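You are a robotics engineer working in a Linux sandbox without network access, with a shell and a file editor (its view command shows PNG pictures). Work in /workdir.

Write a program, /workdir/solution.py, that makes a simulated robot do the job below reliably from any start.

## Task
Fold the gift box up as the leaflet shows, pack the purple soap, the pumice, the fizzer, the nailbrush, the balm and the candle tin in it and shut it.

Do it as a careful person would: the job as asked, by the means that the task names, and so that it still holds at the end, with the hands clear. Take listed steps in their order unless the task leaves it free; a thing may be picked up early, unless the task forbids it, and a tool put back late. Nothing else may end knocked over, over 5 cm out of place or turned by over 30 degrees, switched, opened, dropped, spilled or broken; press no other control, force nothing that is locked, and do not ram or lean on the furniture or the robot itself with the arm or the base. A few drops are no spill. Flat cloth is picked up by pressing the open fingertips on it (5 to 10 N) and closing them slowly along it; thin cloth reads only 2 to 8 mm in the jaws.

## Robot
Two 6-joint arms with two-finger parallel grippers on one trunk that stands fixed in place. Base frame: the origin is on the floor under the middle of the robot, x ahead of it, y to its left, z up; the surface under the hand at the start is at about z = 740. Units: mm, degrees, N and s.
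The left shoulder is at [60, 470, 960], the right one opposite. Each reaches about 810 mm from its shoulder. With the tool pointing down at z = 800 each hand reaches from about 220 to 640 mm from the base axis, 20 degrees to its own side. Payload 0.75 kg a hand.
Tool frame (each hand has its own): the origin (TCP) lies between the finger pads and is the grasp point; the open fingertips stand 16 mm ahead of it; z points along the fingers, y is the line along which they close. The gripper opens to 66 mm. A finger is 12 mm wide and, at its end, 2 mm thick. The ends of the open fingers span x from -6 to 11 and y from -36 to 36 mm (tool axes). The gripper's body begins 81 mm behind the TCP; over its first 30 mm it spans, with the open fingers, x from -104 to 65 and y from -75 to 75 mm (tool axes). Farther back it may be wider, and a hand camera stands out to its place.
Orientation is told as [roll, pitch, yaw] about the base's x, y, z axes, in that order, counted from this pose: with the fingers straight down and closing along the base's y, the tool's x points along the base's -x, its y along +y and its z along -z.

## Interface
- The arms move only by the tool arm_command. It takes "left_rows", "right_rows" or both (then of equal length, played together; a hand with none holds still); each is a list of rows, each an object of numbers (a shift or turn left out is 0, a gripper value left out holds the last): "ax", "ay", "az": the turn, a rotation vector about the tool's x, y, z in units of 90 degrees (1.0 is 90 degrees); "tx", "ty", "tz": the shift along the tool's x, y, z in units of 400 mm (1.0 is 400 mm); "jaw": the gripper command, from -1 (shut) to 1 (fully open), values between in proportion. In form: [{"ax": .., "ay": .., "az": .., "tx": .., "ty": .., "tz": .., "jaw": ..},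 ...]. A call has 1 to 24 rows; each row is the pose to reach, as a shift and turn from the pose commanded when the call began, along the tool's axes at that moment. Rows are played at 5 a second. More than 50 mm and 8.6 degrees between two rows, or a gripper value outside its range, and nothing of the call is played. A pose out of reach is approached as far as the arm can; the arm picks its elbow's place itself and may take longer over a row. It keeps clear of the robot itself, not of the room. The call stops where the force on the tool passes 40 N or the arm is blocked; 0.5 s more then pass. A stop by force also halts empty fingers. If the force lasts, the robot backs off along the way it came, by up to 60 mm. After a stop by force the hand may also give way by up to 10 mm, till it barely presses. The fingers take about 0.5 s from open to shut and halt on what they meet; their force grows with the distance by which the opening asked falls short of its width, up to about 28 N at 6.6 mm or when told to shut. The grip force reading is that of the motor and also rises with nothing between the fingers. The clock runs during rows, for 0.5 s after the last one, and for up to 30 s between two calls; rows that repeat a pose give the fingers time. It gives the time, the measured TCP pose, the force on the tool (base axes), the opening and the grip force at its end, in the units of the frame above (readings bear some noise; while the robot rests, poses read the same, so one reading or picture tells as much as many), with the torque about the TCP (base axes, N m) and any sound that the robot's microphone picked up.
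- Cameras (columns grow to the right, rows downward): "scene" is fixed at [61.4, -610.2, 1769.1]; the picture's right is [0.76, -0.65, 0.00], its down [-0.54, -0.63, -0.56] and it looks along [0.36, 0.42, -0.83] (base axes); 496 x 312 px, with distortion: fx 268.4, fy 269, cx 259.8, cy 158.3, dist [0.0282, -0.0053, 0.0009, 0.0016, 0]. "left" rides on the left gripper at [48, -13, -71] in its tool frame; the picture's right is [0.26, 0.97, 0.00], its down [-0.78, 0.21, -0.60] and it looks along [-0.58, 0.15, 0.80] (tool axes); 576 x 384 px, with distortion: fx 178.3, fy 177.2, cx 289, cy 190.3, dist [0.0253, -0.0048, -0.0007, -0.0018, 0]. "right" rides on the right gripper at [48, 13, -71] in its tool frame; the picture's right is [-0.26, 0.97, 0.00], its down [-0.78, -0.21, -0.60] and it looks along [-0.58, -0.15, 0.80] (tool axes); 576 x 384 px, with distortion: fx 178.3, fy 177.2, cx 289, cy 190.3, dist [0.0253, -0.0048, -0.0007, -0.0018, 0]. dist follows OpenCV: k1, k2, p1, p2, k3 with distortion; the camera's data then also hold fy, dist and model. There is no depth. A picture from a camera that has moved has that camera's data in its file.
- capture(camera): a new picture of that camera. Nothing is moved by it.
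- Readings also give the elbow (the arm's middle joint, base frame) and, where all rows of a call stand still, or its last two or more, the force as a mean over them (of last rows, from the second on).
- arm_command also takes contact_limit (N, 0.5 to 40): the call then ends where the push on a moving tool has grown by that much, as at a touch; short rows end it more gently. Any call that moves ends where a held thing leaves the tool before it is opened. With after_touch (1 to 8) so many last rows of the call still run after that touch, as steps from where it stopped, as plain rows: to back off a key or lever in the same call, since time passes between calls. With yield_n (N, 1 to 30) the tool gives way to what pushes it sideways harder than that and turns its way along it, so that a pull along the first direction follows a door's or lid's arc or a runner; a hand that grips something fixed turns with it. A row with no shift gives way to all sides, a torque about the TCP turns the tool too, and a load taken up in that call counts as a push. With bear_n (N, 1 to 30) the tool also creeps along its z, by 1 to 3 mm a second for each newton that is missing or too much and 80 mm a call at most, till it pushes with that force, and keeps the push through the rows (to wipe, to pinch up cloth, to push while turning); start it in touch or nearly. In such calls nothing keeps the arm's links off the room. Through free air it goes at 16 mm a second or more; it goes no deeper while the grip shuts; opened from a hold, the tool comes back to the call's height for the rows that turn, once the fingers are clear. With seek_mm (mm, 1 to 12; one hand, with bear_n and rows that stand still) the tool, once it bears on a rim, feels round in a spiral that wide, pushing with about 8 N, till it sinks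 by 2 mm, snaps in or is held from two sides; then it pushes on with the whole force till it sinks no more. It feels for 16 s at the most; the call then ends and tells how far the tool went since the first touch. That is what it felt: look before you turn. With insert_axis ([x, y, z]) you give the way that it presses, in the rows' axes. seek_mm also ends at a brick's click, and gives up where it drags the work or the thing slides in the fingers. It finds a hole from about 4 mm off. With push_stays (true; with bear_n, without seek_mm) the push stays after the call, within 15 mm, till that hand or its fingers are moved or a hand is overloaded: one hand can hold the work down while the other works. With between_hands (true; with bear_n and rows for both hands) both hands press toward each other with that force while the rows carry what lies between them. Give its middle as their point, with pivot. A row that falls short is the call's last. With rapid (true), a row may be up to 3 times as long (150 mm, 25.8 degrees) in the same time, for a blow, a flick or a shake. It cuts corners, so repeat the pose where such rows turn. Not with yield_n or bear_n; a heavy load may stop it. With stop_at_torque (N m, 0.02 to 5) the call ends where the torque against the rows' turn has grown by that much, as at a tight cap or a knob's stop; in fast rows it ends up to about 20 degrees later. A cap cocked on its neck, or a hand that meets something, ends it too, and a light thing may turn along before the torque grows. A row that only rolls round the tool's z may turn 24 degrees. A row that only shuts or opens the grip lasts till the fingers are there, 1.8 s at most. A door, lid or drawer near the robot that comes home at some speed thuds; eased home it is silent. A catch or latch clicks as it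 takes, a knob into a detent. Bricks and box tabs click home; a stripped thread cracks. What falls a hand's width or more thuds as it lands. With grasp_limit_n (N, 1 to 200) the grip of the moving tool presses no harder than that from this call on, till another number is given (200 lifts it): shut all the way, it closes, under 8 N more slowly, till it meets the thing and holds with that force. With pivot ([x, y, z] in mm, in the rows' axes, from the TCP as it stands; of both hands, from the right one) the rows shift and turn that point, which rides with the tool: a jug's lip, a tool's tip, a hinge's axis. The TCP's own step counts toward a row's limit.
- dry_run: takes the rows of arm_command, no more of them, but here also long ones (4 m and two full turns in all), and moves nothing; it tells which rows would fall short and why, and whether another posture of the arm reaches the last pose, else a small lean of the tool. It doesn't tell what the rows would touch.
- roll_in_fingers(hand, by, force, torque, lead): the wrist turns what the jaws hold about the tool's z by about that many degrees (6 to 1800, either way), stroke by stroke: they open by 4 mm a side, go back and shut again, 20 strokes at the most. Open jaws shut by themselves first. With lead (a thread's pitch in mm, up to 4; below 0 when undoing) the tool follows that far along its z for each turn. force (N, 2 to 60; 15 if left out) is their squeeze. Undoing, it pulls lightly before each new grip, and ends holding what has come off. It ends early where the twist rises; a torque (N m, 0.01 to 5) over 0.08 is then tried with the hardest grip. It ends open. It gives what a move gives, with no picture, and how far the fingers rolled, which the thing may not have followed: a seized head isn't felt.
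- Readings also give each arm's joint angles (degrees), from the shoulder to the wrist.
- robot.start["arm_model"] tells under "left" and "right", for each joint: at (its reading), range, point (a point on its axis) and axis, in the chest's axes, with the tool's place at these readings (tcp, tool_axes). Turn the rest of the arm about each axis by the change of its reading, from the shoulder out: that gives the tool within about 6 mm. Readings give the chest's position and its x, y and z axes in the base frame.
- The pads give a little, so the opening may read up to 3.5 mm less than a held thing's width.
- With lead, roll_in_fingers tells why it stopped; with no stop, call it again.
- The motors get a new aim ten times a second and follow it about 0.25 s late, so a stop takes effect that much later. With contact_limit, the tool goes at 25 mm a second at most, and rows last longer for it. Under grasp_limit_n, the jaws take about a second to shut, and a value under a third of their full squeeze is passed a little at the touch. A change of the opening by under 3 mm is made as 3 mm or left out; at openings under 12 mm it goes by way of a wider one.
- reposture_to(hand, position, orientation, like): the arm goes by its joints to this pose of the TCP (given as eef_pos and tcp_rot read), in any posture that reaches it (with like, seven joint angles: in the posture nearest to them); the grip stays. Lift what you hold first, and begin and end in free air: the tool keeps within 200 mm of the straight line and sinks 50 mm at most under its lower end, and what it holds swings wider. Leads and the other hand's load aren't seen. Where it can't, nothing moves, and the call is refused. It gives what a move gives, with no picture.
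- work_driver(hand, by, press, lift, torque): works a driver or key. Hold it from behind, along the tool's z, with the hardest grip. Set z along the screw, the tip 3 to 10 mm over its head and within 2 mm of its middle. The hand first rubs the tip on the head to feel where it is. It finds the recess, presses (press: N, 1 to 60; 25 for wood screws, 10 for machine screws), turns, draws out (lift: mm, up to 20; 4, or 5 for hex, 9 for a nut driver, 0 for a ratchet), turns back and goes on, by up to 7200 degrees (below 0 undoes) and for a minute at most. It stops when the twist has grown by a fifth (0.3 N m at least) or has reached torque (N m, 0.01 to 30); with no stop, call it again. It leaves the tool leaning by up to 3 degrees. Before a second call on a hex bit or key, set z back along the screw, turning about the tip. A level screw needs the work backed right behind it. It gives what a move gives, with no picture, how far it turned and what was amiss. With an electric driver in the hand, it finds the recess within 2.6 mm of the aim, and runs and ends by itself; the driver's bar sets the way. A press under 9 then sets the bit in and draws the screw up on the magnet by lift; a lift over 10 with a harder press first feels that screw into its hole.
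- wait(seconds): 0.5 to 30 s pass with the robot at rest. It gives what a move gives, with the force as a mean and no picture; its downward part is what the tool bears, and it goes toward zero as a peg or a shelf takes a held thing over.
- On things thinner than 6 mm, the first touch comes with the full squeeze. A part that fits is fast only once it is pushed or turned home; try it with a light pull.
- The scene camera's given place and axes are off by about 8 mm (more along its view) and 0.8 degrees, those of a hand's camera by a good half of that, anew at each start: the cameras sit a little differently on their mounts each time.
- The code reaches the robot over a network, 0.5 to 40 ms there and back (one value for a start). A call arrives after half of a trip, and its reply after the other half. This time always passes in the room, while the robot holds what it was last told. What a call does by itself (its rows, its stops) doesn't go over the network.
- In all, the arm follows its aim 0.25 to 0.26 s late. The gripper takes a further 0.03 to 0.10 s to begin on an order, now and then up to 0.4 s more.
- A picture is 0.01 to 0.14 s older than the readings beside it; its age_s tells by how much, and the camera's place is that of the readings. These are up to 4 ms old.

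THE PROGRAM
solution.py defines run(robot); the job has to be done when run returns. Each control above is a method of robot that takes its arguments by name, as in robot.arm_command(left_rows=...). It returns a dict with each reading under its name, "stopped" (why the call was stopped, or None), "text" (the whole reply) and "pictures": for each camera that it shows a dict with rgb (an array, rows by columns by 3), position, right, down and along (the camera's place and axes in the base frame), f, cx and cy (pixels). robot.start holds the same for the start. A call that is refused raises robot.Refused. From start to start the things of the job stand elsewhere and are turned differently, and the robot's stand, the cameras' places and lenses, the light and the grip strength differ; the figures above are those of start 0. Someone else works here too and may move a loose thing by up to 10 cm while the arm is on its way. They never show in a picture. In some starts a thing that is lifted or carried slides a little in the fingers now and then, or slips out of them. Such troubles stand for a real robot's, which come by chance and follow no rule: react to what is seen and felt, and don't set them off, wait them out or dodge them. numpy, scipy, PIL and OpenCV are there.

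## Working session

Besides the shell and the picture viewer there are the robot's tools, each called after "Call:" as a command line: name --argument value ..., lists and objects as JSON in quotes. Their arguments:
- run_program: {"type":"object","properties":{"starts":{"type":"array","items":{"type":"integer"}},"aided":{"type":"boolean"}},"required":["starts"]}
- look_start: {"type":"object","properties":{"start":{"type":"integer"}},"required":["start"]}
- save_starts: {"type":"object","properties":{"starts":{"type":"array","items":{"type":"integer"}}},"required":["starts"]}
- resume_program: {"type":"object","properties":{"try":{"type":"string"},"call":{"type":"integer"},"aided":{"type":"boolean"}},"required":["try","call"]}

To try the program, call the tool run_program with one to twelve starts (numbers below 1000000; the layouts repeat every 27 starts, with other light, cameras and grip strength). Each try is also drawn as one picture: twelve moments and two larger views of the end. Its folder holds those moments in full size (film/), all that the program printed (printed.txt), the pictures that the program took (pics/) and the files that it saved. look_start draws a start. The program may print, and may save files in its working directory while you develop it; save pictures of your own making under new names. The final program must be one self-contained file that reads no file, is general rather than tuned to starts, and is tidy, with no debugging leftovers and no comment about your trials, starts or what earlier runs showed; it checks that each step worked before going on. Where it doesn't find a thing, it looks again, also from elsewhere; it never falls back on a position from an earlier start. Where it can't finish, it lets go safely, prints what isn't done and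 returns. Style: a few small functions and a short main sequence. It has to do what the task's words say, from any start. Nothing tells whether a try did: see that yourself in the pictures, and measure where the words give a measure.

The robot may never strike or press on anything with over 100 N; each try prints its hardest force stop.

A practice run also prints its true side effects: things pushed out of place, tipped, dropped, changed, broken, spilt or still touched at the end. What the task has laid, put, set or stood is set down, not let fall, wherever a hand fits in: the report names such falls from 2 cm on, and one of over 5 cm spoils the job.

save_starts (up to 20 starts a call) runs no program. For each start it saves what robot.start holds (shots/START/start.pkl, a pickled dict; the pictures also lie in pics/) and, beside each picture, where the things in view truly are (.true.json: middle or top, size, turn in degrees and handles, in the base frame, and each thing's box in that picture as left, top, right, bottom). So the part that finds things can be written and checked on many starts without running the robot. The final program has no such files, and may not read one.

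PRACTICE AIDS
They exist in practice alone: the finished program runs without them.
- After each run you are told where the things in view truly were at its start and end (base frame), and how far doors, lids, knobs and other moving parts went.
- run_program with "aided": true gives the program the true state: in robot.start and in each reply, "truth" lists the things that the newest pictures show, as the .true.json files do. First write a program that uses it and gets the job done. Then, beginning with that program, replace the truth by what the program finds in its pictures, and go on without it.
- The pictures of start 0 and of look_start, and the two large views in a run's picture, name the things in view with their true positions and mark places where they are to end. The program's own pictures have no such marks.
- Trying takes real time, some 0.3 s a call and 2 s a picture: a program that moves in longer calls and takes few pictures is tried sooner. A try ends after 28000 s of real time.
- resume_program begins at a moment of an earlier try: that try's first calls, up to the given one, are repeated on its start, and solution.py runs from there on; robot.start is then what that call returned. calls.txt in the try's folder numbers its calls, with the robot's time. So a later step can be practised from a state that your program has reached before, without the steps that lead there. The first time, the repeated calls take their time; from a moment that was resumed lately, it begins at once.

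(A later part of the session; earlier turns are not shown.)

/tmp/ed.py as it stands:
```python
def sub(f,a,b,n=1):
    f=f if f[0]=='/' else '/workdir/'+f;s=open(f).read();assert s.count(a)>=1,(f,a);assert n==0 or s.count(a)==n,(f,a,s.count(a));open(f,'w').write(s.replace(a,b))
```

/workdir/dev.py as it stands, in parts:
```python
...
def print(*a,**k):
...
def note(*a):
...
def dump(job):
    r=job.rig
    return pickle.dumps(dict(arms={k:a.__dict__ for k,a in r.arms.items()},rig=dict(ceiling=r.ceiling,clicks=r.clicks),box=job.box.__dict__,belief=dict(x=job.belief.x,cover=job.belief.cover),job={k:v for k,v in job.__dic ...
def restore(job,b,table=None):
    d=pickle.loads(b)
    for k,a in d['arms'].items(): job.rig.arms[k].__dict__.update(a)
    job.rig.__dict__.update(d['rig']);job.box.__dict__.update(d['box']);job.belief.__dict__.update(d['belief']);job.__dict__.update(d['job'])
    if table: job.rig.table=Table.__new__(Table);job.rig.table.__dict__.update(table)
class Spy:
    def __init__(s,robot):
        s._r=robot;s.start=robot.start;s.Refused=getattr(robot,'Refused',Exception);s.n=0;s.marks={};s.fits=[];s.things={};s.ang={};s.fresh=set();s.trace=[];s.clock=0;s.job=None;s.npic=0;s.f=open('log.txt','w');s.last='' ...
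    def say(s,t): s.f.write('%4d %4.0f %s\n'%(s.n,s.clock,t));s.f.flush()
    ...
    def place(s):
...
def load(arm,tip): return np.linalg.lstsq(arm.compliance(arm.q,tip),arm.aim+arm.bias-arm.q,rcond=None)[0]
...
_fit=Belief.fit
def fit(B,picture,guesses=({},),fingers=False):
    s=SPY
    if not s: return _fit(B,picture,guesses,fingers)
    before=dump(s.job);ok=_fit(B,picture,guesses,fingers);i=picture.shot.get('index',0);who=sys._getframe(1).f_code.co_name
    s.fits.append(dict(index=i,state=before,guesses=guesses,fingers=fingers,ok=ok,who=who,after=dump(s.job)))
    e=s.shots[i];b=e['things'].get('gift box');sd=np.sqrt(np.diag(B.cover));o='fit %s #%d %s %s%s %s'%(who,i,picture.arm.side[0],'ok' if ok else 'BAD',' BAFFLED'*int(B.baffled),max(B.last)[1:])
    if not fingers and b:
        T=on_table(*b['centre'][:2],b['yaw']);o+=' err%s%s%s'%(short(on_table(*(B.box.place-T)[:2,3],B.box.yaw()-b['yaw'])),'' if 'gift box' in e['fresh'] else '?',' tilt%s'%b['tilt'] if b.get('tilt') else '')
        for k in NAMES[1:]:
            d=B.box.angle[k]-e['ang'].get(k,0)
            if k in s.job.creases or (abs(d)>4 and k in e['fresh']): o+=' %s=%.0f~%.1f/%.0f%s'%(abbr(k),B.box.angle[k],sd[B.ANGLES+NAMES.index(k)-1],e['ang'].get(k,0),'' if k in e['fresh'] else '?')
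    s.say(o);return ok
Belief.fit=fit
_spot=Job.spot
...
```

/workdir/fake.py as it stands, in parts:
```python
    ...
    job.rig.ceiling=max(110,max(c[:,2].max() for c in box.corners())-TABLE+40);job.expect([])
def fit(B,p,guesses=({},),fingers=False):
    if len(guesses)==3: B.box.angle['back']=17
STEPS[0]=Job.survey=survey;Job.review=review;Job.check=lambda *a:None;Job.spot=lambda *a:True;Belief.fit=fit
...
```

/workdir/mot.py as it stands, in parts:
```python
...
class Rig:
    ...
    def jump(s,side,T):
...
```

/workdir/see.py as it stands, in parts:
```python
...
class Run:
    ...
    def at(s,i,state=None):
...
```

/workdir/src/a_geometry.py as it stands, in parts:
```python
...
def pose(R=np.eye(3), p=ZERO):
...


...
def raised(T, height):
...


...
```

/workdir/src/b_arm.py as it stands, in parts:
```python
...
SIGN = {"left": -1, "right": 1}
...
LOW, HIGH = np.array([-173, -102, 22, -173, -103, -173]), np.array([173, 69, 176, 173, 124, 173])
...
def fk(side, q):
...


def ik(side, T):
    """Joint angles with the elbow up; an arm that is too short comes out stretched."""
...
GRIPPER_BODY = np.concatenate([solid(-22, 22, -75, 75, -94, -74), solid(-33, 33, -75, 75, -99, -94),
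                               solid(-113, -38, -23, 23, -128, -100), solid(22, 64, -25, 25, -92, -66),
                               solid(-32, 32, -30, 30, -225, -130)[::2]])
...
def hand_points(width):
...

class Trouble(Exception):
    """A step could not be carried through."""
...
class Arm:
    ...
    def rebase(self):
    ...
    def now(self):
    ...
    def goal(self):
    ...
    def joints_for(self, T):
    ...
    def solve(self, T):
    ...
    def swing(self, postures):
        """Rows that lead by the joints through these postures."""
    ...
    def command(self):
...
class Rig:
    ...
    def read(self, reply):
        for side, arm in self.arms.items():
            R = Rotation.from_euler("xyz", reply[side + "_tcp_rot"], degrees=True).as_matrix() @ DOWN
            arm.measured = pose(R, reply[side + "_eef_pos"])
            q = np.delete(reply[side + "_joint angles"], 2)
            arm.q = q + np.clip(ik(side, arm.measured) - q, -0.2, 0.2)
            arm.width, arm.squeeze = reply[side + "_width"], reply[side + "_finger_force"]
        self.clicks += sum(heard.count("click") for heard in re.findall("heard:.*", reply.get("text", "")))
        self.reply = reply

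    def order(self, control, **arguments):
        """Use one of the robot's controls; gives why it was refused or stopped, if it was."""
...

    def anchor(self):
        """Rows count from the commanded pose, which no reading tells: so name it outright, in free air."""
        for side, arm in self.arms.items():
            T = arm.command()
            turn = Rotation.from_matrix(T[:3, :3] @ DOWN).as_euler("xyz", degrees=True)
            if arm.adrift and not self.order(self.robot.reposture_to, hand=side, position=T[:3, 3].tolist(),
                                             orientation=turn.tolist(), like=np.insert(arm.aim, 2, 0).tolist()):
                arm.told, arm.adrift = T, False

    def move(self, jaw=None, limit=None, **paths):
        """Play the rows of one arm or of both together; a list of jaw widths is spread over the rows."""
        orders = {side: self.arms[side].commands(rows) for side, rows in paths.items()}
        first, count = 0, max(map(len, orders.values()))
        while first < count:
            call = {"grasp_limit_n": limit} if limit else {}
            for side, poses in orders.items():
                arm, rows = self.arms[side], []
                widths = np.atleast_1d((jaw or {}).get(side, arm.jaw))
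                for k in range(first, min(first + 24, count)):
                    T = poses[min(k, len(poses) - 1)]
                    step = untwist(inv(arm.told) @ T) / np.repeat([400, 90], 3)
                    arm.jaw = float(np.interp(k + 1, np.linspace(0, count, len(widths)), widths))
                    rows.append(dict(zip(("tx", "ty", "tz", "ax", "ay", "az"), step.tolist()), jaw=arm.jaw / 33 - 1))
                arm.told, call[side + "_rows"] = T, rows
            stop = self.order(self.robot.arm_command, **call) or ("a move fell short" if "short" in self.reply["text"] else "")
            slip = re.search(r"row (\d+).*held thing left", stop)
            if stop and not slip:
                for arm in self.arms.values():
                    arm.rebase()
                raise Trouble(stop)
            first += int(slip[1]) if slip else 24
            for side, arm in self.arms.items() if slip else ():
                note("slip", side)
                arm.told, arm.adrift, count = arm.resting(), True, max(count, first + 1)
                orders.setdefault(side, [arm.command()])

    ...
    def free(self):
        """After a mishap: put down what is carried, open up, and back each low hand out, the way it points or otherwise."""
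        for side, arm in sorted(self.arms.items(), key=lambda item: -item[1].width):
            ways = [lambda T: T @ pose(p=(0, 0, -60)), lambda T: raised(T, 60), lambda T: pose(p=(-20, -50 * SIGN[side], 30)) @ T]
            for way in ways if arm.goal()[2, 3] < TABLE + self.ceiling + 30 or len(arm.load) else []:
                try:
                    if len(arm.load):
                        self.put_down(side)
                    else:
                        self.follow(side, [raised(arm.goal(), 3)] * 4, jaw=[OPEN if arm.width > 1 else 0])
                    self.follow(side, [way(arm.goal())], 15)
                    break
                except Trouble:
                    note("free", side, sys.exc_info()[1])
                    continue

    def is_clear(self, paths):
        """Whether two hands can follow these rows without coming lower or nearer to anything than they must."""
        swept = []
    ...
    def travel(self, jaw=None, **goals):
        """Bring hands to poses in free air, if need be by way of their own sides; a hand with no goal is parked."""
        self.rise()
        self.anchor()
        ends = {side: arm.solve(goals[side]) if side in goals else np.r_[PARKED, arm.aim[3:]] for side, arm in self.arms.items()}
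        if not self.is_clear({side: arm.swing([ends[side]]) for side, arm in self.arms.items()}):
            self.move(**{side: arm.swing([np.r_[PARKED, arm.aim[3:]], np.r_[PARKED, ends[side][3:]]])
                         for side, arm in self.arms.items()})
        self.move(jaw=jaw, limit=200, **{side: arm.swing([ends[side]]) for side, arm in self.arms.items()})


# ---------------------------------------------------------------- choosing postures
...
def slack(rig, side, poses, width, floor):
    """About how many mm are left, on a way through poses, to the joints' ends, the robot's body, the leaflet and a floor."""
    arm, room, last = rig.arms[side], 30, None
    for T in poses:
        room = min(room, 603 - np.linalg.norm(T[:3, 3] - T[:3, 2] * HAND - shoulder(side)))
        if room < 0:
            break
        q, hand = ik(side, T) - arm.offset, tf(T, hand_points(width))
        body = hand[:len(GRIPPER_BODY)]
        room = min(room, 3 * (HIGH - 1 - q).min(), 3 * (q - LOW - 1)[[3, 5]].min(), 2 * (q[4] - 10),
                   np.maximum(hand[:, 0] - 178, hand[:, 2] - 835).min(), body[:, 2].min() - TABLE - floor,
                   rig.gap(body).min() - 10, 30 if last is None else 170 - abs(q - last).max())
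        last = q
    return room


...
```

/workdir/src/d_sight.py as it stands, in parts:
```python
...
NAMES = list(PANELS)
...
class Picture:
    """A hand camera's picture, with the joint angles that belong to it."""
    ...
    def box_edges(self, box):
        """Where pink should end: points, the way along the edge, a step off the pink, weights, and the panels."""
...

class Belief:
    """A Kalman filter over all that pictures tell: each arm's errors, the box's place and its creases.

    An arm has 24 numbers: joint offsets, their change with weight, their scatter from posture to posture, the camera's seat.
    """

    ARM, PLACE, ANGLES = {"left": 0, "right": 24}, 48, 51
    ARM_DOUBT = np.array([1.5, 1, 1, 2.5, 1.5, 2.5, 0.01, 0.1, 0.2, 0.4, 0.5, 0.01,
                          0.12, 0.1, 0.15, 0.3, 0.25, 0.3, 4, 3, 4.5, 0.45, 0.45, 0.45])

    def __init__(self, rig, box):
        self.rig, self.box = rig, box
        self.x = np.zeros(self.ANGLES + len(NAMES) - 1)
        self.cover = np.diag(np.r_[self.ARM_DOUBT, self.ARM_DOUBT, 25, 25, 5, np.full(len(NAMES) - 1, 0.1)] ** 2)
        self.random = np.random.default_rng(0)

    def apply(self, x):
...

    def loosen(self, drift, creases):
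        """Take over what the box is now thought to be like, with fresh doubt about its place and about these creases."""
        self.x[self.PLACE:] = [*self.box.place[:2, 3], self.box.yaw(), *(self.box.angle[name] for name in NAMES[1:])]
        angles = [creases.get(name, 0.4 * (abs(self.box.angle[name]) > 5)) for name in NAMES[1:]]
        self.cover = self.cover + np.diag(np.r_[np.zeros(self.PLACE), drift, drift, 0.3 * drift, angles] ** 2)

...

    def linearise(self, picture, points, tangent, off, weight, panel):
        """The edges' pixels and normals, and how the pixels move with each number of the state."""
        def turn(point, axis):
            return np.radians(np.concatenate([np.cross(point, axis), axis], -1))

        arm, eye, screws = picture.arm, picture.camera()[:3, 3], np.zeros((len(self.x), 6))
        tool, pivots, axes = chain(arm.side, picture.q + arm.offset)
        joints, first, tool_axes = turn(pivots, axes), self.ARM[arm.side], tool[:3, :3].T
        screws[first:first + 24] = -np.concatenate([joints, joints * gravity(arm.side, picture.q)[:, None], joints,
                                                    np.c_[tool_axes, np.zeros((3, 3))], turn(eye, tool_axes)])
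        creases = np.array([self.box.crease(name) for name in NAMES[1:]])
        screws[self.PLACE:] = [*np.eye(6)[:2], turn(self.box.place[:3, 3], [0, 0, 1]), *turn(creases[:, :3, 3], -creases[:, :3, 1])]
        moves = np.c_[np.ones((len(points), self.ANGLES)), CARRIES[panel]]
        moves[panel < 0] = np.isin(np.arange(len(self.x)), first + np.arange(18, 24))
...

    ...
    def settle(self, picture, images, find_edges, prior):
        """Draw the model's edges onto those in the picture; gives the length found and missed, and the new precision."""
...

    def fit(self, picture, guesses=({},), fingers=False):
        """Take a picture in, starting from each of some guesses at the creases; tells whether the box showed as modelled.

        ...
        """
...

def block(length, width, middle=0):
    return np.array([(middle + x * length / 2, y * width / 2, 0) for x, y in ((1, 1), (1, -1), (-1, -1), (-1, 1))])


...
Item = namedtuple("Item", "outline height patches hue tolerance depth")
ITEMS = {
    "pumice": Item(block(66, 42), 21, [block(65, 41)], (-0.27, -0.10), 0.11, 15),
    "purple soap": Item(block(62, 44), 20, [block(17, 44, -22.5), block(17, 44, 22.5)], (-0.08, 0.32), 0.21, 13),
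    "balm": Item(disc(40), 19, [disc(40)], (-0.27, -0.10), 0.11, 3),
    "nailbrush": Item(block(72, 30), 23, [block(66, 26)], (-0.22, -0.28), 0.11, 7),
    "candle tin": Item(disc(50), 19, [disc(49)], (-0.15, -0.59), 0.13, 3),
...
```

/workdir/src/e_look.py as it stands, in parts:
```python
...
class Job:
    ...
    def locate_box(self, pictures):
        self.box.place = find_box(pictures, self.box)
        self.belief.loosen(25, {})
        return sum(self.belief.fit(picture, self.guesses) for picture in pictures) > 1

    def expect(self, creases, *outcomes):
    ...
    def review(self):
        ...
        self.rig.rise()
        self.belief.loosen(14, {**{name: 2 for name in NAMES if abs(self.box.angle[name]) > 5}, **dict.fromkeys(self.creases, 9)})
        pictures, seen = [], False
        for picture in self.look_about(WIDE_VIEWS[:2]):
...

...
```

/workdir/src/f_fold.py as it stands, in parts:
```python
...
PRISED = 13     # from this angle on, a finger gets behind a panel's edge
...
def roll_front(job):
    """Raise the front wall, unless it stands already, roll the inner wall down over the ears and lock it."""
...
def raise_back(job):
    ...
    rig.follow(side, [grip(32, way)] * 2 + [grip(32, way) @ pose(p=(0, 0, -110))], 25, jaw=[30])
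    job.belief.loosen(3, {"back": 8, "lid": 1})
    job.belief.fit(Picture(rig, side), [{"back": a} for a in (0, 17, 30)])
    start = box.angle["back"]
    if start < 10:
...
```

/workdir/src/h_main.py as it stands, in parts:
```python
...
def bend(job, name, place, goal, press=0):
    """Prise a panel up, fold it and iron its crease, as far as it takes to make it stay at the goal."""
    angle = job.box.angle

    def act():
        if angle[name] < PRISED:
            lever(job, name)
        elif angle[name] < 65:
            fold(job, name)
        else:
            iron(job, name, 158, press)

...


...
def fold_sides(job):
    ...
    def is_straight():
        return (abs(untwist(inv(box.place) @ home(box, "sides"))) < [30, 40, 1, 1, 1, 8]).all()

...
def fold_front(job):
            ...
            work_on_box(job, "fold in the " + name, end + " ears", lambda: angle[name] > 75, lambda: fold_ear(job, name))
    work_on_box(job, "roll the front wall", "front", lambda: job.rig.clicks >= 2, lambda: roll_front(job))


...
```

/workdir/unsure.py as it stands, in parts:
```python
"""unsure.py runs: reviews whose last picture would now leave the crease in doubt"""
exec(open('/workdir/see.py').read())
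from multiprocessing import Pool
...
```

```bash
cd /workdir && cat > /tmp/e2.py <<'EOF'
import sys;sys.path.insert(0,'/tmp')
from ed import sub
F='src/f_fold.py';H='src/h_main.py';E='src/e_look.py';D='src/d_sight.py';B='src/b_arm.py';G='src/g_pack.py'
s=open(D).read()
a=s.index('    def fit(self, picture, guesses');b=s.index('def block(')
s=s[:a]+'''    def update(self, rival, picture, fingers, start):
        """What a picture makes of a rival; the search for the box sets out from `start`."""
        images = [picture.dark] * 2 if fingers else [picture.pink, picture.linear_pink]
        find_edges = picture.finger_edges if fingers else lambda: picture.box_edges(self.box)
        prior, self.cover, results = rival.x.copy(), rival.cover.copy(), []
        scatter = self.ARM[picture.arm.side] + np.arange(12, 18)
        prior[scatter] = self.cover[scatter] = self.cover[:, scatter] = 0
        self.cover[scatter, scatter] = self.ARM_DOUBT[12:18] ** 2
        for search in (False, True):
            self.apply(np.r_[start[:self.ANGLES], prior[self.ANGLES:]])
            edges = find_edges()
            if search and len(edges[0]) > 8:
                self.scatter(picture, images[0], edges)
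            found, missed, precision = self.settle(picture, images, find_edges, prior)
            surprise = (self.x - prior) @ np.linalg.solve(self.cover, self.x - prior)
            good = found > max(15, 2 * missed)
            state = (self.x, np.linalg.inv((precision + precision.T) / 2)) if good else (prior, self.cover)
            results.append(Rival(*state, rival.tally + found - missed - surprise / 2, good, missed > max(30, found)))
            self.last = getattr(self, "last", []) + [(round(results[-1].tally), round(found), round(missed))]
            if missed < 0.1 * found:
                break
        return max(results, key=lambda r: r.tally)

    def fit(self, picture, fingers=False):
        """Take a picture in and go by the rival that is best so far; tells whether the box showed as modelled."""
        start = self.x
        for _ in range(min(2, len(self.rivals))):
            self.last = []
            results = sorted((self.update(rival, picture, fingers, start) for rival in self.rivals), key=lambda r: -r.tally)
            start = results[0].x
        if results[0].good:
            self.rivals = [rival for rival in results if rival.tally > results[0].tally - 60]
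        self.apply(self.rivals[0].x)
        self.cover, self.baffled = self.rivals[0].cover, results[0].baffled
        return results[0].good


'''+s[b:]
a=s.index('    def loosen(');b=s.index('    def linearise(')
s=s[:a]+'''    def loosen(self, drift, creases, guesses=({},)):
        """Take over what the box is now thought to be like, with fresh doubt about its place and about these creases."""
        angles = [creases.get(name, 0.4 * (abs(self.box.angle[name]) > 5)) for name in NAMES[1:]]
        cover = self.cover + np.diag(np.r_[np.zeros(self.PLACE), drift, drift, 0.3 * drift, angles] ** 2)
        common = np.r_[self.x[:self.PLACE], self.box.place[:2, 3], self.box.yaw()]
        self.rivals = [Rival(np.r_[common, [guess.get(name, self.box.angle[name]) for name in NAMES[1:]]], cover) for guess in guesses]
        self.x, self.cover = self.rivals[0].x, cover

    def is_sure(self, creases):
        """Whether the place and these creases are known well, with no close rival that says otherwise."""
        doubt, index = np.sqrt(np.diag(self.cover)), [self.ANGLES + NAMES.index(name) - 1 for name in creases]
        dissent = np.max([abs(rival.x - self.x) for rival in self.rivals if rival.tally > self.rivals[0].tally - 12], 0)
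        return doubt[self.PLACE:self.ANGLES].max() < 5 and (doubt[index] < 2).all() and (dissent[index] < 10).all()

'''+s[b:]
open(D,'w').write(s)
sub(D,'''class Belief:
''','''# One guess at the state: its covariance, how well it has explained the pictures so far, and how well the last one.
Rival = namedtuple("Rival", "x cover tally good baffled", defaults=(0, False, False))


class Belief:
''')
sub(D,'''        self.random = np.random.default_rng(0)
''','''        self.rivals, self.random = [Rival(self.x, self.cover)], np.random.default_rng(0)
''')
sub(E,'''        self.belief.loosen(25, {})
        return sum(self.belief.fit(picture, self.guesses) for picture in pictures) > 1
''','''        self.belief.loosen(25, {}, self.guesses)
        return sum(self.belief.fit(picture) for picture in pictures) > 1
''')
sub(E,'''        self.belief.loosen(14, {**{name: 2 for name in NAMES if abs(self.box.angle[name]) > 5}, **dict.fromkeys(self.creases, 9)})
''','''        bent = {name: 2 for name in NAMES if abs(self.box.angle[name]) > 5}
        self.belief.loosen(14, {**bent, **dict.fromkeys(self.creases, 9)}, self.guesses)
''')
sub(E,'self.belief.fit(picture, self.guesses)','self.belief.fit(picture)')
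sub(F,'''    job.belief.loosen(3, {"back": 8, "lid": 1})
    job.belief.fit(Picture(rig, side), [{"back": a} for a in (0, 17, 30)])
''','''    job.belief.loosen(3, {"back": 8, "lid": 1}, [{"back": a} for a in (0, 17, 30)])
    job.belief.fit(Picture(rig, side))
''')
# ---- arms
sub(B,'''            arm.width, arm.squeeze = reply[side + "_width"], reply[side + "_finger_force"]
''','''            arm.width, arm.squeeze = reply[side + "_width"], reply[side + "_finger_force"]
            if arm.width < 10:
                arm.load = arm.load[:0]
''')
sub(B,'''    def anchor(self):
        """Rows count from the commanded pose, which no reading tells: so name it outright, in free air."""
        for side, arm in self.arms.items():
            T = arm.command()
            turn = Rotation.from_matrix(T[:3, :3] @ DOWN).as_euler("xyz", degrees=True)
            if arm.adrift and not self.order(self.robot.reposture_to, hand=side, position=T[:3, 3].tolist(),
                                             orientation=turn.tolist(), like=np.insert(arm.aim, 2, 0).tolist()):
                arm.told, arm.adrift = T, False
''','''    def jump(self, side, q):
        """Order a posture outright; tells whether the arm took it."""
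        arm = self.arms[side]
        before, arm.aim = arm.aim, q
        T = arm.command()
        turn = Rotation.from_matrix(T[:3, :3] @ DOWN).as_euler("xyz", degrees=True)
        if self.order(self.robot.reposture_to, hand=side, position=T[:3, 3].tolist(), orientation=turn.tolist(), like=np.insert(q, 2, 0).tolist()):
            arm.aim = before
        else:
            arm.told, arm.adrift = T, False

    def anchor(self):
        """Rows count from the commanded pose, which no reading tells: where that is in doubt, name it anew, in free air."""
        for side, arm in self.arms.items():
            if arm.adrift or np.linalg.norm((arm.now() - arm.goal())[:3, 3]) > 5:
                self.jump(side, arm.aim)
''')
sub(B,'''"""Order a posture outright; tells whether the arm took it."""''','''"""Order a posture outright, instead of by rows."""''')
sub(B,'''        first, count = 0, max(map(len, orders.values()))
''','''        first, count = 0, max(map(len, orders.values()))
        loaded = [arm for arm in self.arms.values() if len(arm.load)]
''')
sub(B,'''            if stop and not slip:
                for arm in self.arms.values():
                    arm.rebase()
                raise Trouble(stop)
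''','''            if stop and not (slip and all(len(arm.load) for arm in loaded)):
                for arm in self.arms.values():
                    arm.rebase()
                raise (NoRoom if "fell short" in stop else Trouble)(stop)
''')
sub(B,'''            ways = [lambda T: T @ pose(p=(0, 0, -60)), lambda T: raised(T, 60), lambda T: pose(p=(-20, -50 * SIGN[side], 30)) @ T]
            for way in ways if arm.goal()[2, 3] < TABLE + self.ceiling + 30 or len(arm.load) else []:
''','''            if arm.goal()[2, 3] > TABLE + self.ceiling + 30 and not len(arm.load):
                continue
            for way in (lambda T: T @ pose(p=(0, 0, -60)), lambda T: raised(T, 60), lambda T: pose(p=(-20, -50 * SIGN[side], 30)) @ T):
''')
sub(B,'''                    note("free", side, sys.exc_info()[1])
                    continue
''','''                    note("free", side, sys.exc_info()[1])
                    continue
            else:
                self.jump(side, arm.joints_for(raised(arm.goal(), 60)))
''')
sub(B,'''        self.move(jaw=jaw, limit=200, **{side: arm.swing([ends[side]]) for side, arm in self.arms.items()})
''','''        self.move(jaw=jaw, limit=200, **{side: arm.swing([ends[side]]) for side, arm in self.arms.items()})
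        self.anchor()
''')
sub(B,'''        q, hand = ik(side, T) - arm.offset, tf(T, hand_points(width))
        body = hand[:len(GRIPPER_BODY)]
        room = min(room, 3 * (HIGH - 1 - q).min(), 3 * (q - LOW - 1)[[3, 5]].min(), 2 * (q[4] - 10),
                   np.maximum(hand[:, 0] - 178, hand[:, 2] - 835).min(), body''','''        q, body = ik(side, T) - arm.offset, tf(T, GRIPPER_BODY)
        hand = tf(fk(side, q), hand_points(width))
        room = min(room, 3 * (HIGH - 1 - q).min(), 3 * (q - LOW - 1)[[3, 5]].min(), 2 * (q[4] - 10),
                   np.maximum(hand[:, 0] - 181, hand[:, 2] - 840).min(), body''')
sub(H,'< [30, 40, 1, 1, 1, 8]','< [20, 40, 1, 1, 1, 8]')
sub(H,'''    angle = job.box.angle
    bend(job, "inner", "front", PRISED)
''','''    angle = job.box.angle

    def act():
        if angle["front"] < 18:
            bend(job, "inner", "front", PRISED)
        roll_front(job)

    bend(job, "inner", "front", PRISED)
''')
sub(H,'lambda: job.rig.clicks >= 2, lambda: roll_front(job))','lambda: job.rig.clicks >= 2, act)')
# ---- dev
sub('dev.py','belief=dict(x=job.belief.x,cover=job.belief.cover)','belief=dict(x=job.belief.x,cover=job.belief.cover,rivals=[tuple(r) for r in job.belief.rivals])')
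sub('dev.py','''job.__dict__.update(d['job'])
''','''job.__dict__.update(d['job'])
    job.belief.rivals=[Rival(*r) for r in d['belief'].get('rivals',[(job.belief.x,job.belief.cover)])]
    job.shapes={k:Item(*v) for k,v in job.__dict__.get('shapes',ITEMS).items()}
''')
sub('dev.py',"job={k:v for k,v in job.__dict__.items() if k not in('rig','box','belief')}","job={k:{n:tuple(i) for n,i in v.items()} if k=='shapes' else v for k,v in job.__dict__.items() if k not in('rig','box','belief')}")
sub('dev.py','def fit(B,picture,guesses=({},),fingers=False):','def fit(B,picture,fingers=False):')
sub('dev.py','_fit(B,picture,guesses,fingers)','_fit(B,picture,fingers)',2)
sub('dev.py','guesses=guesses,','')
sub('dev.py',"    s.say(o);return ok\nBelief.fit","    if len(B.rivals)>1 and s.job.creases: o+=' R'+' '.join('%.0f:%.0f'%(r.x[B.ANGLES+NAMES.index(s.job.creases[0])-1],r.tally-B.rivals[0].tally) for r in B.rivals[1:])\n    s.say(o);return ok\nBelief.fit")
sub('fake.py','''def fit(B,p,guesses=({},),fingers=False):
    if len(guesses)==3:''','''def fit(B,p,fingers=False):
    if len(B.rivals)==3:''')
EOF
python3 /tmp/e2.py && cat > rivals.py <<'EOF'
"""rivals.py runs: redo each stored review (its pictures in a row) with the present code"""
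exec(open('/workdir/see.py').read())
from multiprocessing import Pool
def one(run):
    R=Run(run);out=[];groups=[];last=None
    for f in R.L['fits']:
        if f['who']=='review':
            if last and last['who']=='review' and pickle.loads(last['after'])['belief']['cover'][48,48]==pickle.loads(f['state'])['belief']['cover'][48,48]: groups[-1].append(f)
            else: groups.append([f])
        last=f
    for g in groups:
        restore(R.job,g[0]['state']);J=R.job;B=J.belief
        if not J.creases: continue
        k=J.creases[0];j=50+NAMES.index(k)
        if 'guesses' in g[0]: B.rivals=[Rival(np.r_[B.x[:51],[u.get(n,a) for n,a in zip(NAMES[1:],B.x[51:])]],B.cover) for u in g[0]['guesses']]
        for n,f in enumerate(g):
            keep=B.x,B.cover,B.rivals;p=R.at(f['index']);B.x,B.cover,B.rivals=keep;B.apply(B.x);B.fit(p)
            if B.is_sure([k]): break
        e=[R.L['shots'][f['index']] for f in g];t=[x['ang'][k] for x in e if k in x['fresh']]
        old=pickle.loads(g[-1]['after'])['belief']['x'][j]
        out.append((run,g[0]['index'],k,len(g),n+1,bool(B.is_sure([k])),round(B.x[j]),round(old),round(t[0]) if t else None,' '.join('%.0f:%.0f'%(r.x[j],r.tally-B.rivals[0].tally) for r in B.rivals)))
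    return out
A=sum(Pool(2).map(one,sys.argv[1:]),[])
print(len(A),'reviews; pictures before',sum(a[3] for a in A),'now',sum(a[4] for a in A),'unsure',sum(not a[5] for a in A))
for a in A:
    if not a[5] or abs(a[6]-(a[7] if a[8] is None else a[8]))>7: print(a)
EOF
time python3 rivals.py $(ls -d runs/080_start* | sed 's/runs\///;s/_start/./') | cut -c1-160 | head -50
```

```text
185 reviews; pictures before 514 now 457 unsure 14
('080.279', 103, 'inner', 14, 14, False, -1, 0, 0, '-1:0 -1:-0')
('080.279', 119, 'inner', 14, 14, False, -1, 0, 0, '-1:0 -1:-1')
('080.279', 135, 'inner', 14, 14, False, -1, 0, 0, '-1:0 -1:-2')
('080.279', 151, 'inner', 14, 14, False, -1, 0, 0, '-1:0 -1:-4')
('080.279', 167, 'inner', 14, 14, False, -1, 0, 0, '-1:0 -0:-5')
('080.304', 144, 'lid', 6, 6, False, 93, 96, 94, '93:0')
('080.307', 115, 'back', 1, 1, False, 15, 15, None, '15:0 16:-4 0:-10')
('080.307', 123, 'side-', 5, 5, False, 91, 91, 90, '91:0 92:-1')
('080.307', 157, 'lid', 6, 6, False, 93, 91, 94, '93:0 93:-12')
('080.311', 77, 'side-', 2, 2, False, 89, 87, 89, '89:0 89:-1')
('080.314', 127, 'back', 14, 14, False, 37, 37, None, '37:0 17:-1 13:-1')
('080.317', 110, 'wing-', 2, 2, False, 77, 78, 79, '77:0 78:-4 20:-48')
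('080.317', 117, 'back', 1, 1, False, 15, 15, None, '15:0 15:-6 0:-10')
('080.321', 170, 'lid', 6, 6, False, 92, 90, 94, '92:0 90:-5')
real	3m54.426s
user	7m35.903s
sys	0m1.370s
```

```bash
cd /workdir; wc -l src/*.py; cat src/g_pack.py; cat src/h_main.py
```

```text
   84 src/a_geometry.py
  426 src/b_arm.py
   72 src/c_box.py
  389 src/d_sight.py
  107 src/e_look.py
  463 src/f_fold.py
  154 src/g_pack.py
  144 src/h_main.py
 1839 total

# ---------------------------------------------------------------- moving the things

# In the box: a thing's place across it, and the heading along which the fingers hold it there.
# The first three share one half of the box, the last three the other.
SLOTS = {"pumice": (43, 0), "purple soap": (-7, 0), "balm": (-52, 90), "nailbrush": (3, 0), "candle tin": (-43, 90), "fizzer": (46, 90)}


def width_of(name):
    return np.ptp(ITEMS[name].outline[:, 1])


def outline_in_box(job, name):
    return tf(inv(job.box.place) @ job.items[name], ITEMS[name].outline)


def is_packed(job, name):
    """Whether a thing lies in the box and leaves room for the wings and the flap."""
    return name in job.items and (abs(outline_in_box(job, name)[:, :2] - [0, 4]) < [80, 83]).all()


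def gripping_item(place, way, floor=0):
    """The hand astride a thing, turned, tilted and leaning so, with its lowest fingertip on the floor."""
    turn, tilt, lean = way
    height = floor + OPEN / 2 * np.sin(np.radians(abs(lean))) + 5 * np.sin(np.radians(abs(tilt)))
    return tool_at(place[:3, 3] + [0, 0, height], straddling(heading(place[:3, 0]) + turn, lean, tilt))


def item_ways(name, tilts=(0,), leans=(0,), skews=(0,)):
    turns = [(turn, 0) for turn in range(0, 360, 30)] if is_round(name) else [(90 * flip + s, s) for flip in FLIPS for s in skews]
    return [((turn, tilt, lean), 0.4 * abs(tilt) + 0.16 * lean ** 2 + abs(skew)) for turn, skew in turns for tilt in tilts for lean in leans]


def eyeing(grip):
    """The pose over a grip from which the thing is in view."""
    return raised(grip @ pose(p=(0, 0, -70)), 45)


def take(job, side, name, way, floor=0):
    """Come over a thing, look at it again, grip it and lift it."""
    rig, arm, before = job.rig, job.rig.arms[side], job.items[name]
    rig.travel(jaw={side: min(OPEN, width_of(name) + (12 if floor else 24))}, **{side: eyeing(gripping_item(before, way))})
    if not job.spot(name, [Picture(rig, side)], 0.42) or np.linalg.norm((job.items[name] - before)[:2, 3]) > 25:
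        raise Trouble("the %s does not lie where it did" % name)
    turn = wrapped(heading(job.items[name][:3, 0]) - heading(before[:3, 0]), 180) * (not is_round(name))
    grip = gripping_item(on_table(*job.items[name][:2, 3], heading(before[:3, 0]) + turn), way, floor)
    rig.follow(side, [raised(grip, 40), raised(grip, 30)], 30)
    rig.follow(side, [raised(grip, 10)])
    if arm.lag() > 5:
        raise Trouble("a finger came down on the %s" % name)
    level, held = rig.land(side, grip, fingertip(), 0), raised(grip, 6 - abs(way[2]) / 2.2)
    rig.follow(side, [raised(held, level)] * 2)
    rig.follow(side, [raised(held, level)] * 4, jaw=[0], limit=22)
    note("take", name, side, way, "level %.1f w %.1f" % (level, arm.width))
    must_hold(arm, name)
    outline = tf(job.items[name], ITEMS[name].outline) + [0, 0, floor]
    arm.load = tf(inv(held), np.r_[outline, outline + [0, 0, ITEMS[name].height]])
    rig.follow(side, [raised(grip, 45)], 15)
    must_hold(arm, name)


def must_hold(arm, name):
    if arm.width < 10:
        arm.load = arm.load[:0]
    if not -12 < arm.width - width_of(name) < 8:
        raise Trouble("the %s is not held well" % name)


def set_down(job, side, name, grip, place):
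    """Lower the thing into its place and let go."""
    must_hold(job.rig.arms[side], name)
    job.rig.follow(side, [raised(grip, 36)], 20)
    job.rig.put_down(side)
    job.items[name] = place
    job.rig.follow(side, [eyeing(grip)], 30)


def blank_track(job):
    """Points of the flat blank wherever it may yet be taken."""
    places = [between(job.box.place, home(job.box, "sides"), f) for f in np.linspace(0, 1, 6)] + [home(job.box, key) for key in HOMES]
    return cKDTree(np.concatenate([tf(place, OUTLINE[1][::3]) for place in places])[:, :2])


def is_handy(job, point):
    """Whether a thing there is out of the blank's way and can be taken from straight above."""
    reach = min(np.linalg.norm((point - shoulder(side))[:2]) for side in SIGN)
    return (point[0] > 265 and reach < 565 and job.rig.gap(point[None])[0] > 95
            and (job.box.angle["front"] > 45 or blank_track(job).query(point[:2])[0] > 80))


def park(job, name):
    """Put a thing down on bare table toward the end where it lies, as far from the others as can be."""
    rig, place = job.rig, job.items[name]
    others = cKDTree([p[:3, 3] for other, p in job.items.items() if other != name])
    row = [np.array([x, y * np.sign(place[1, 3]), TABLE]) for x in range(280, 621, 20) for y in (490, 510)]
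    spots = [(min(others.query(p)[0], 130) - 0.02 * np.linalg.norm(p - place[:3, 3]), p) for p in row
             if is_handy(job, p) and others.query(p)[0] > 75 and rig.table.is_bare(p + [0, 40 * np.sign(p[1]), 0])]
    spots = sorted(spots, key=lambda s: -s[0])[:8:2]

    def moved(side, spot):
        turn = heading(spot - shoulder(side)) - heading(place[:3, 3] - shoulder(side))
        return on_table(*spot[:2], heading(place[:3, 0]) + turn)

    ways = item_ways(name, range(-40, 41, 10), (-23, -17, -9, 0, 9, 17, 23), (-24, -12, 0, 12, 24))
    side, (way, target) = choose(rig, lambda side: [
        ([eyeing(gripping_item(place, way))] + [raised(gripping_item(p, way), h) for p in (place, moved(side, spot)) for h in (0, 70)],
         cost - 0.5 * merit, OPEN, 24, (way, moved(side, spot))) for merit, spot in spots for way, cost in ways])
    take(job, side, name, way)
    rig.follow(side, [raised(gripping_item(target, way), 45)], 25)
    set_down(job, side, name, gripping_item(target, way), target)


def slot(job, name):
    """A thing's place in the box; those on the lid's side of the table go to the back."""
    if not job.halves:
        first, second = np.split(np.array([outline_in_box(job, other)[:, 1].mean() for other in SLOTS]), 2)
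        job.halves = dict(zip(SLOTS, np.repeat([44, -35] if first.sum() > second.sum() else [-35, 44], 3)))
    return job.box.place @ pose(rz(SLOTS[name][1] + 90), (SLOTS[name][0], job.halves[name], 0))


def pack(job, name):
    """Carry a thing low, round the raised lid, into its place in the box."""
    rig, box, place = job.rig, job.box, job.items[name]
    u, v = outline_in_box(job, name).mean(0)[:2]
    within = max(abs(u), abs(v)) < 85
    if not (within or is_handy(job, place[:3, 3])):
        return park(job, name)
    near = -148 * np.sign(box.place[0, 0])

    def route(flip, turn):
        """Above the table, above the walls, and on the floor of the box."""
        R = ry(-13 * (v > 100)) @ straddling(box.yaw() + 90 - 90 * flip)
        corners = [(0.75 * near, 420, 60), (near, 320, 74), (near, 90, 78)] if v > 100 else [(np.clip(u, -50, 50), -160, 72)]
        end = gripping_item(slot(job, name), (turn, 0, 0), CARD)
        return [tool_at(box.point(*corner), R) for corner in ([] if within else corners)] + [raised(end, 70), end]

    def options(side):
        grips = [(gripping_item(place, way), way) for way, _ in item_ways(name)]
        return [([eyeing(grip), grip, *path, eyeing(path[-1])], 0.05 * np.linalg.norm(untwist(inv(grip) @ path[0])[3:]),
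                 width_of(name), 60, (way, flip, turn))
                for flip in FLIPS for turn in (90, 270) for path in [route(flip, turn)] for grip, way in grips
                if np.linalg.norm(untwist(inv(path[0]) @ path[-1])[3:]) < 100]

    side, (way, flip, turn) = choose(rig, options)
    take(job, side, name, way, CARD * within)
    rig.follow(side, [raised(rig.arms[side].goal(), 28 * within)] + route(flip, turn)[:-1], 25)
    job.belief.loosen(3, {})
    job.belief.fit(Picture(rig, side))
    set_down(job, side, name, route(flip, turn)[-1], slot(job, name))
    picture = Picture(rig, side)
    job.belief.loosen(3, {})
    job.belief.fit(picture)
    job.spot(name, [picture])
    rig.follow(side, [raised(T, 40) for T in route(flip, turn)[-3::-1]], 40)

# ---------------------------------------------------------------- the job

# Where the hands have room for each kind of work, for a blank whose lid lies to the left.
HOMES = {"sides": (395, -70, 0), "back ears": (365, 25, 0), "front ears": (365, -25, 0), "front": (398, -45, 0),
         "lid": (410, -10, -3), "packing": (402, 0, -3)}


def home(box, key):
    x, y, yaw = HOMES[key]
    return on_table(x, y, yaw) if box.place[0, 0] > 0 else on_table(x, -y, 180 - yaw)


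def attempt(job, act):
    """Try a step; gives the trouble that ended it, if any, with the hands freed."""
    try:
        act()
    except Trouble as trouble:
        note("no room" if isinstance(trouble, NoRoom) else "TROUBLE", trouble)
        if not isinstance(trouble, NoRoom):
            print("Mishap:", trouble)
        job.rig.free()
        return trouble


def make_room(job, place):
    move = carry if max(map(job.box.angle.get, SIDES)) > PRISED else slide
    attempt(job, lambda: move(job, home(job.box, place)))
    job.review()


def work_on_box(job, what, place, done, act):
    """Do a step until it shows as done; where the hands lack room, the box is moved."""
    job.wary = True
    for _ in range(7):
        if done():
            return
        mark(job, what)
        trouble = attempt(job, act)
        job.review()
        if isinstance(trouble, NoRoom):
            make_room(job, place)
    if not done():
        raise Trouble("could not " + what)


def work_on_item(job, what, name, done, act):
    """Move a thing until it shows where it belongs; after a mishap it is looked for anew."""
    job.wary = True
    for _ in range(7):
        if name not in job.items:
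            job.seek(name)
        if done():
            return
        mark(job, what + " " + name)
        trouble = attempt(job, lambda: act(job, name))
        if isinstance(trouble, NoRoom) and act is pack:
            make_room(job, "packing")
        elif trouble:
            del job.items[name]
    raise Trouble("could not %s the %s" % (what, name))


def bend(job, name, place, goal, press=0):
    """Prise a panel up, fold it and iron its crease, as far as it takes to make it stay at the goal."""
    angle = job.box.angle

    def act():
        if angle[name] < PRISED:
            lever(job, name)
        elif angle[name] < 65:
            fold(job, name)
        else:
            iron(job, name, 158, press)

    work_on_box(job, "fold up the " + name, place, lambda: angle[name] >= goal, act)


def clear_table(job):
    for name in sorted(ITEMS, key=lambda name: -job.items[name][0, 3] if name in job.items else 0):
        work_on_item(job, "put aside", name, lambda: is_handy(job, job.items[name][:3, 3]), park)


def fold_sides(job):
    box = job.box

    def is_straight():
        return (abs(untwist(inv(box.place) @ home(box, "sides"))) < [20, 40, 1, 1, 1, 8]).all()

    work_on_box(job, "prise up a side", "sides", lambda: max(map(box.angle.get, SIDES)) > PRISED, lambda: lever(job, *SIDES))
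    if max(map(box.angle.get, SIDES)) < 65:
        work_on_box(job, "straighten the blank", "sides", is_straight, lambda: carry(job, home(box, "sides")))
    for goal, name in itertools.product((PRISED, 82), SIDES):
        bend(job, name, "sides", goal, 11)


def fold_front(job):
    angle = job.box.angle

    def act():
        if angle["front"] < 18:
            bend(job, "inner", "front", PRISED)
        roll_front(job)

    bend(job, "inner", "front", PRISED)
    for end in ("back", "front"):
        for name in (end + " ear+", end + " ear-"):
            work_on_box(job, "fold in the " + name, end + " ears", lambda: angle[name] > 75, lambda: fold_ear(job, name))
    work_on_box(job, "roll the front wall", "front", lambda: job.rig.clicks >= 2, act)


def fold_lid(job):
    angle = job.box.angle

    def act():
        if min(map(angle.get, WINGS)) < 75:
            for goal, name in itertools.product((PRISED, 86), WINGS):
                bend(job, name, "lid", goal, 5)
        raise_back(job)

    bend(job, "flap", "lid", 65)
    work_on_box(job, "raise the back wall", "lid", lambda: angle["back"] > 24, act)


def pack_things(job):
    for name in SLOTS:
        work_on_item(job, "pack", name, lambda: is_packed(job, name), pack)


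def shut_box(job):
    angle = job.box.angle
    work_on_box(job, "shut the lid", "packing", lambda: angle["back"] + angle["lid"] > 175, lambda: shut_lid(job))


STEPS = [Job.survey, clear_table, fold_sides, fold_front, fold_lid, pack_things, shut_box]


def run(robot):
    job = Job(robot)
    for k, step in enumerate(STEPS):
        if all(attempt(job, lambda: step(job)) for _ in range(2)):
            print("Not done:", ", ".join(left.__name__.replace("_", " ") for left in STEPS[k:]))
            break
    attempt(job, job.rig.travel)
```

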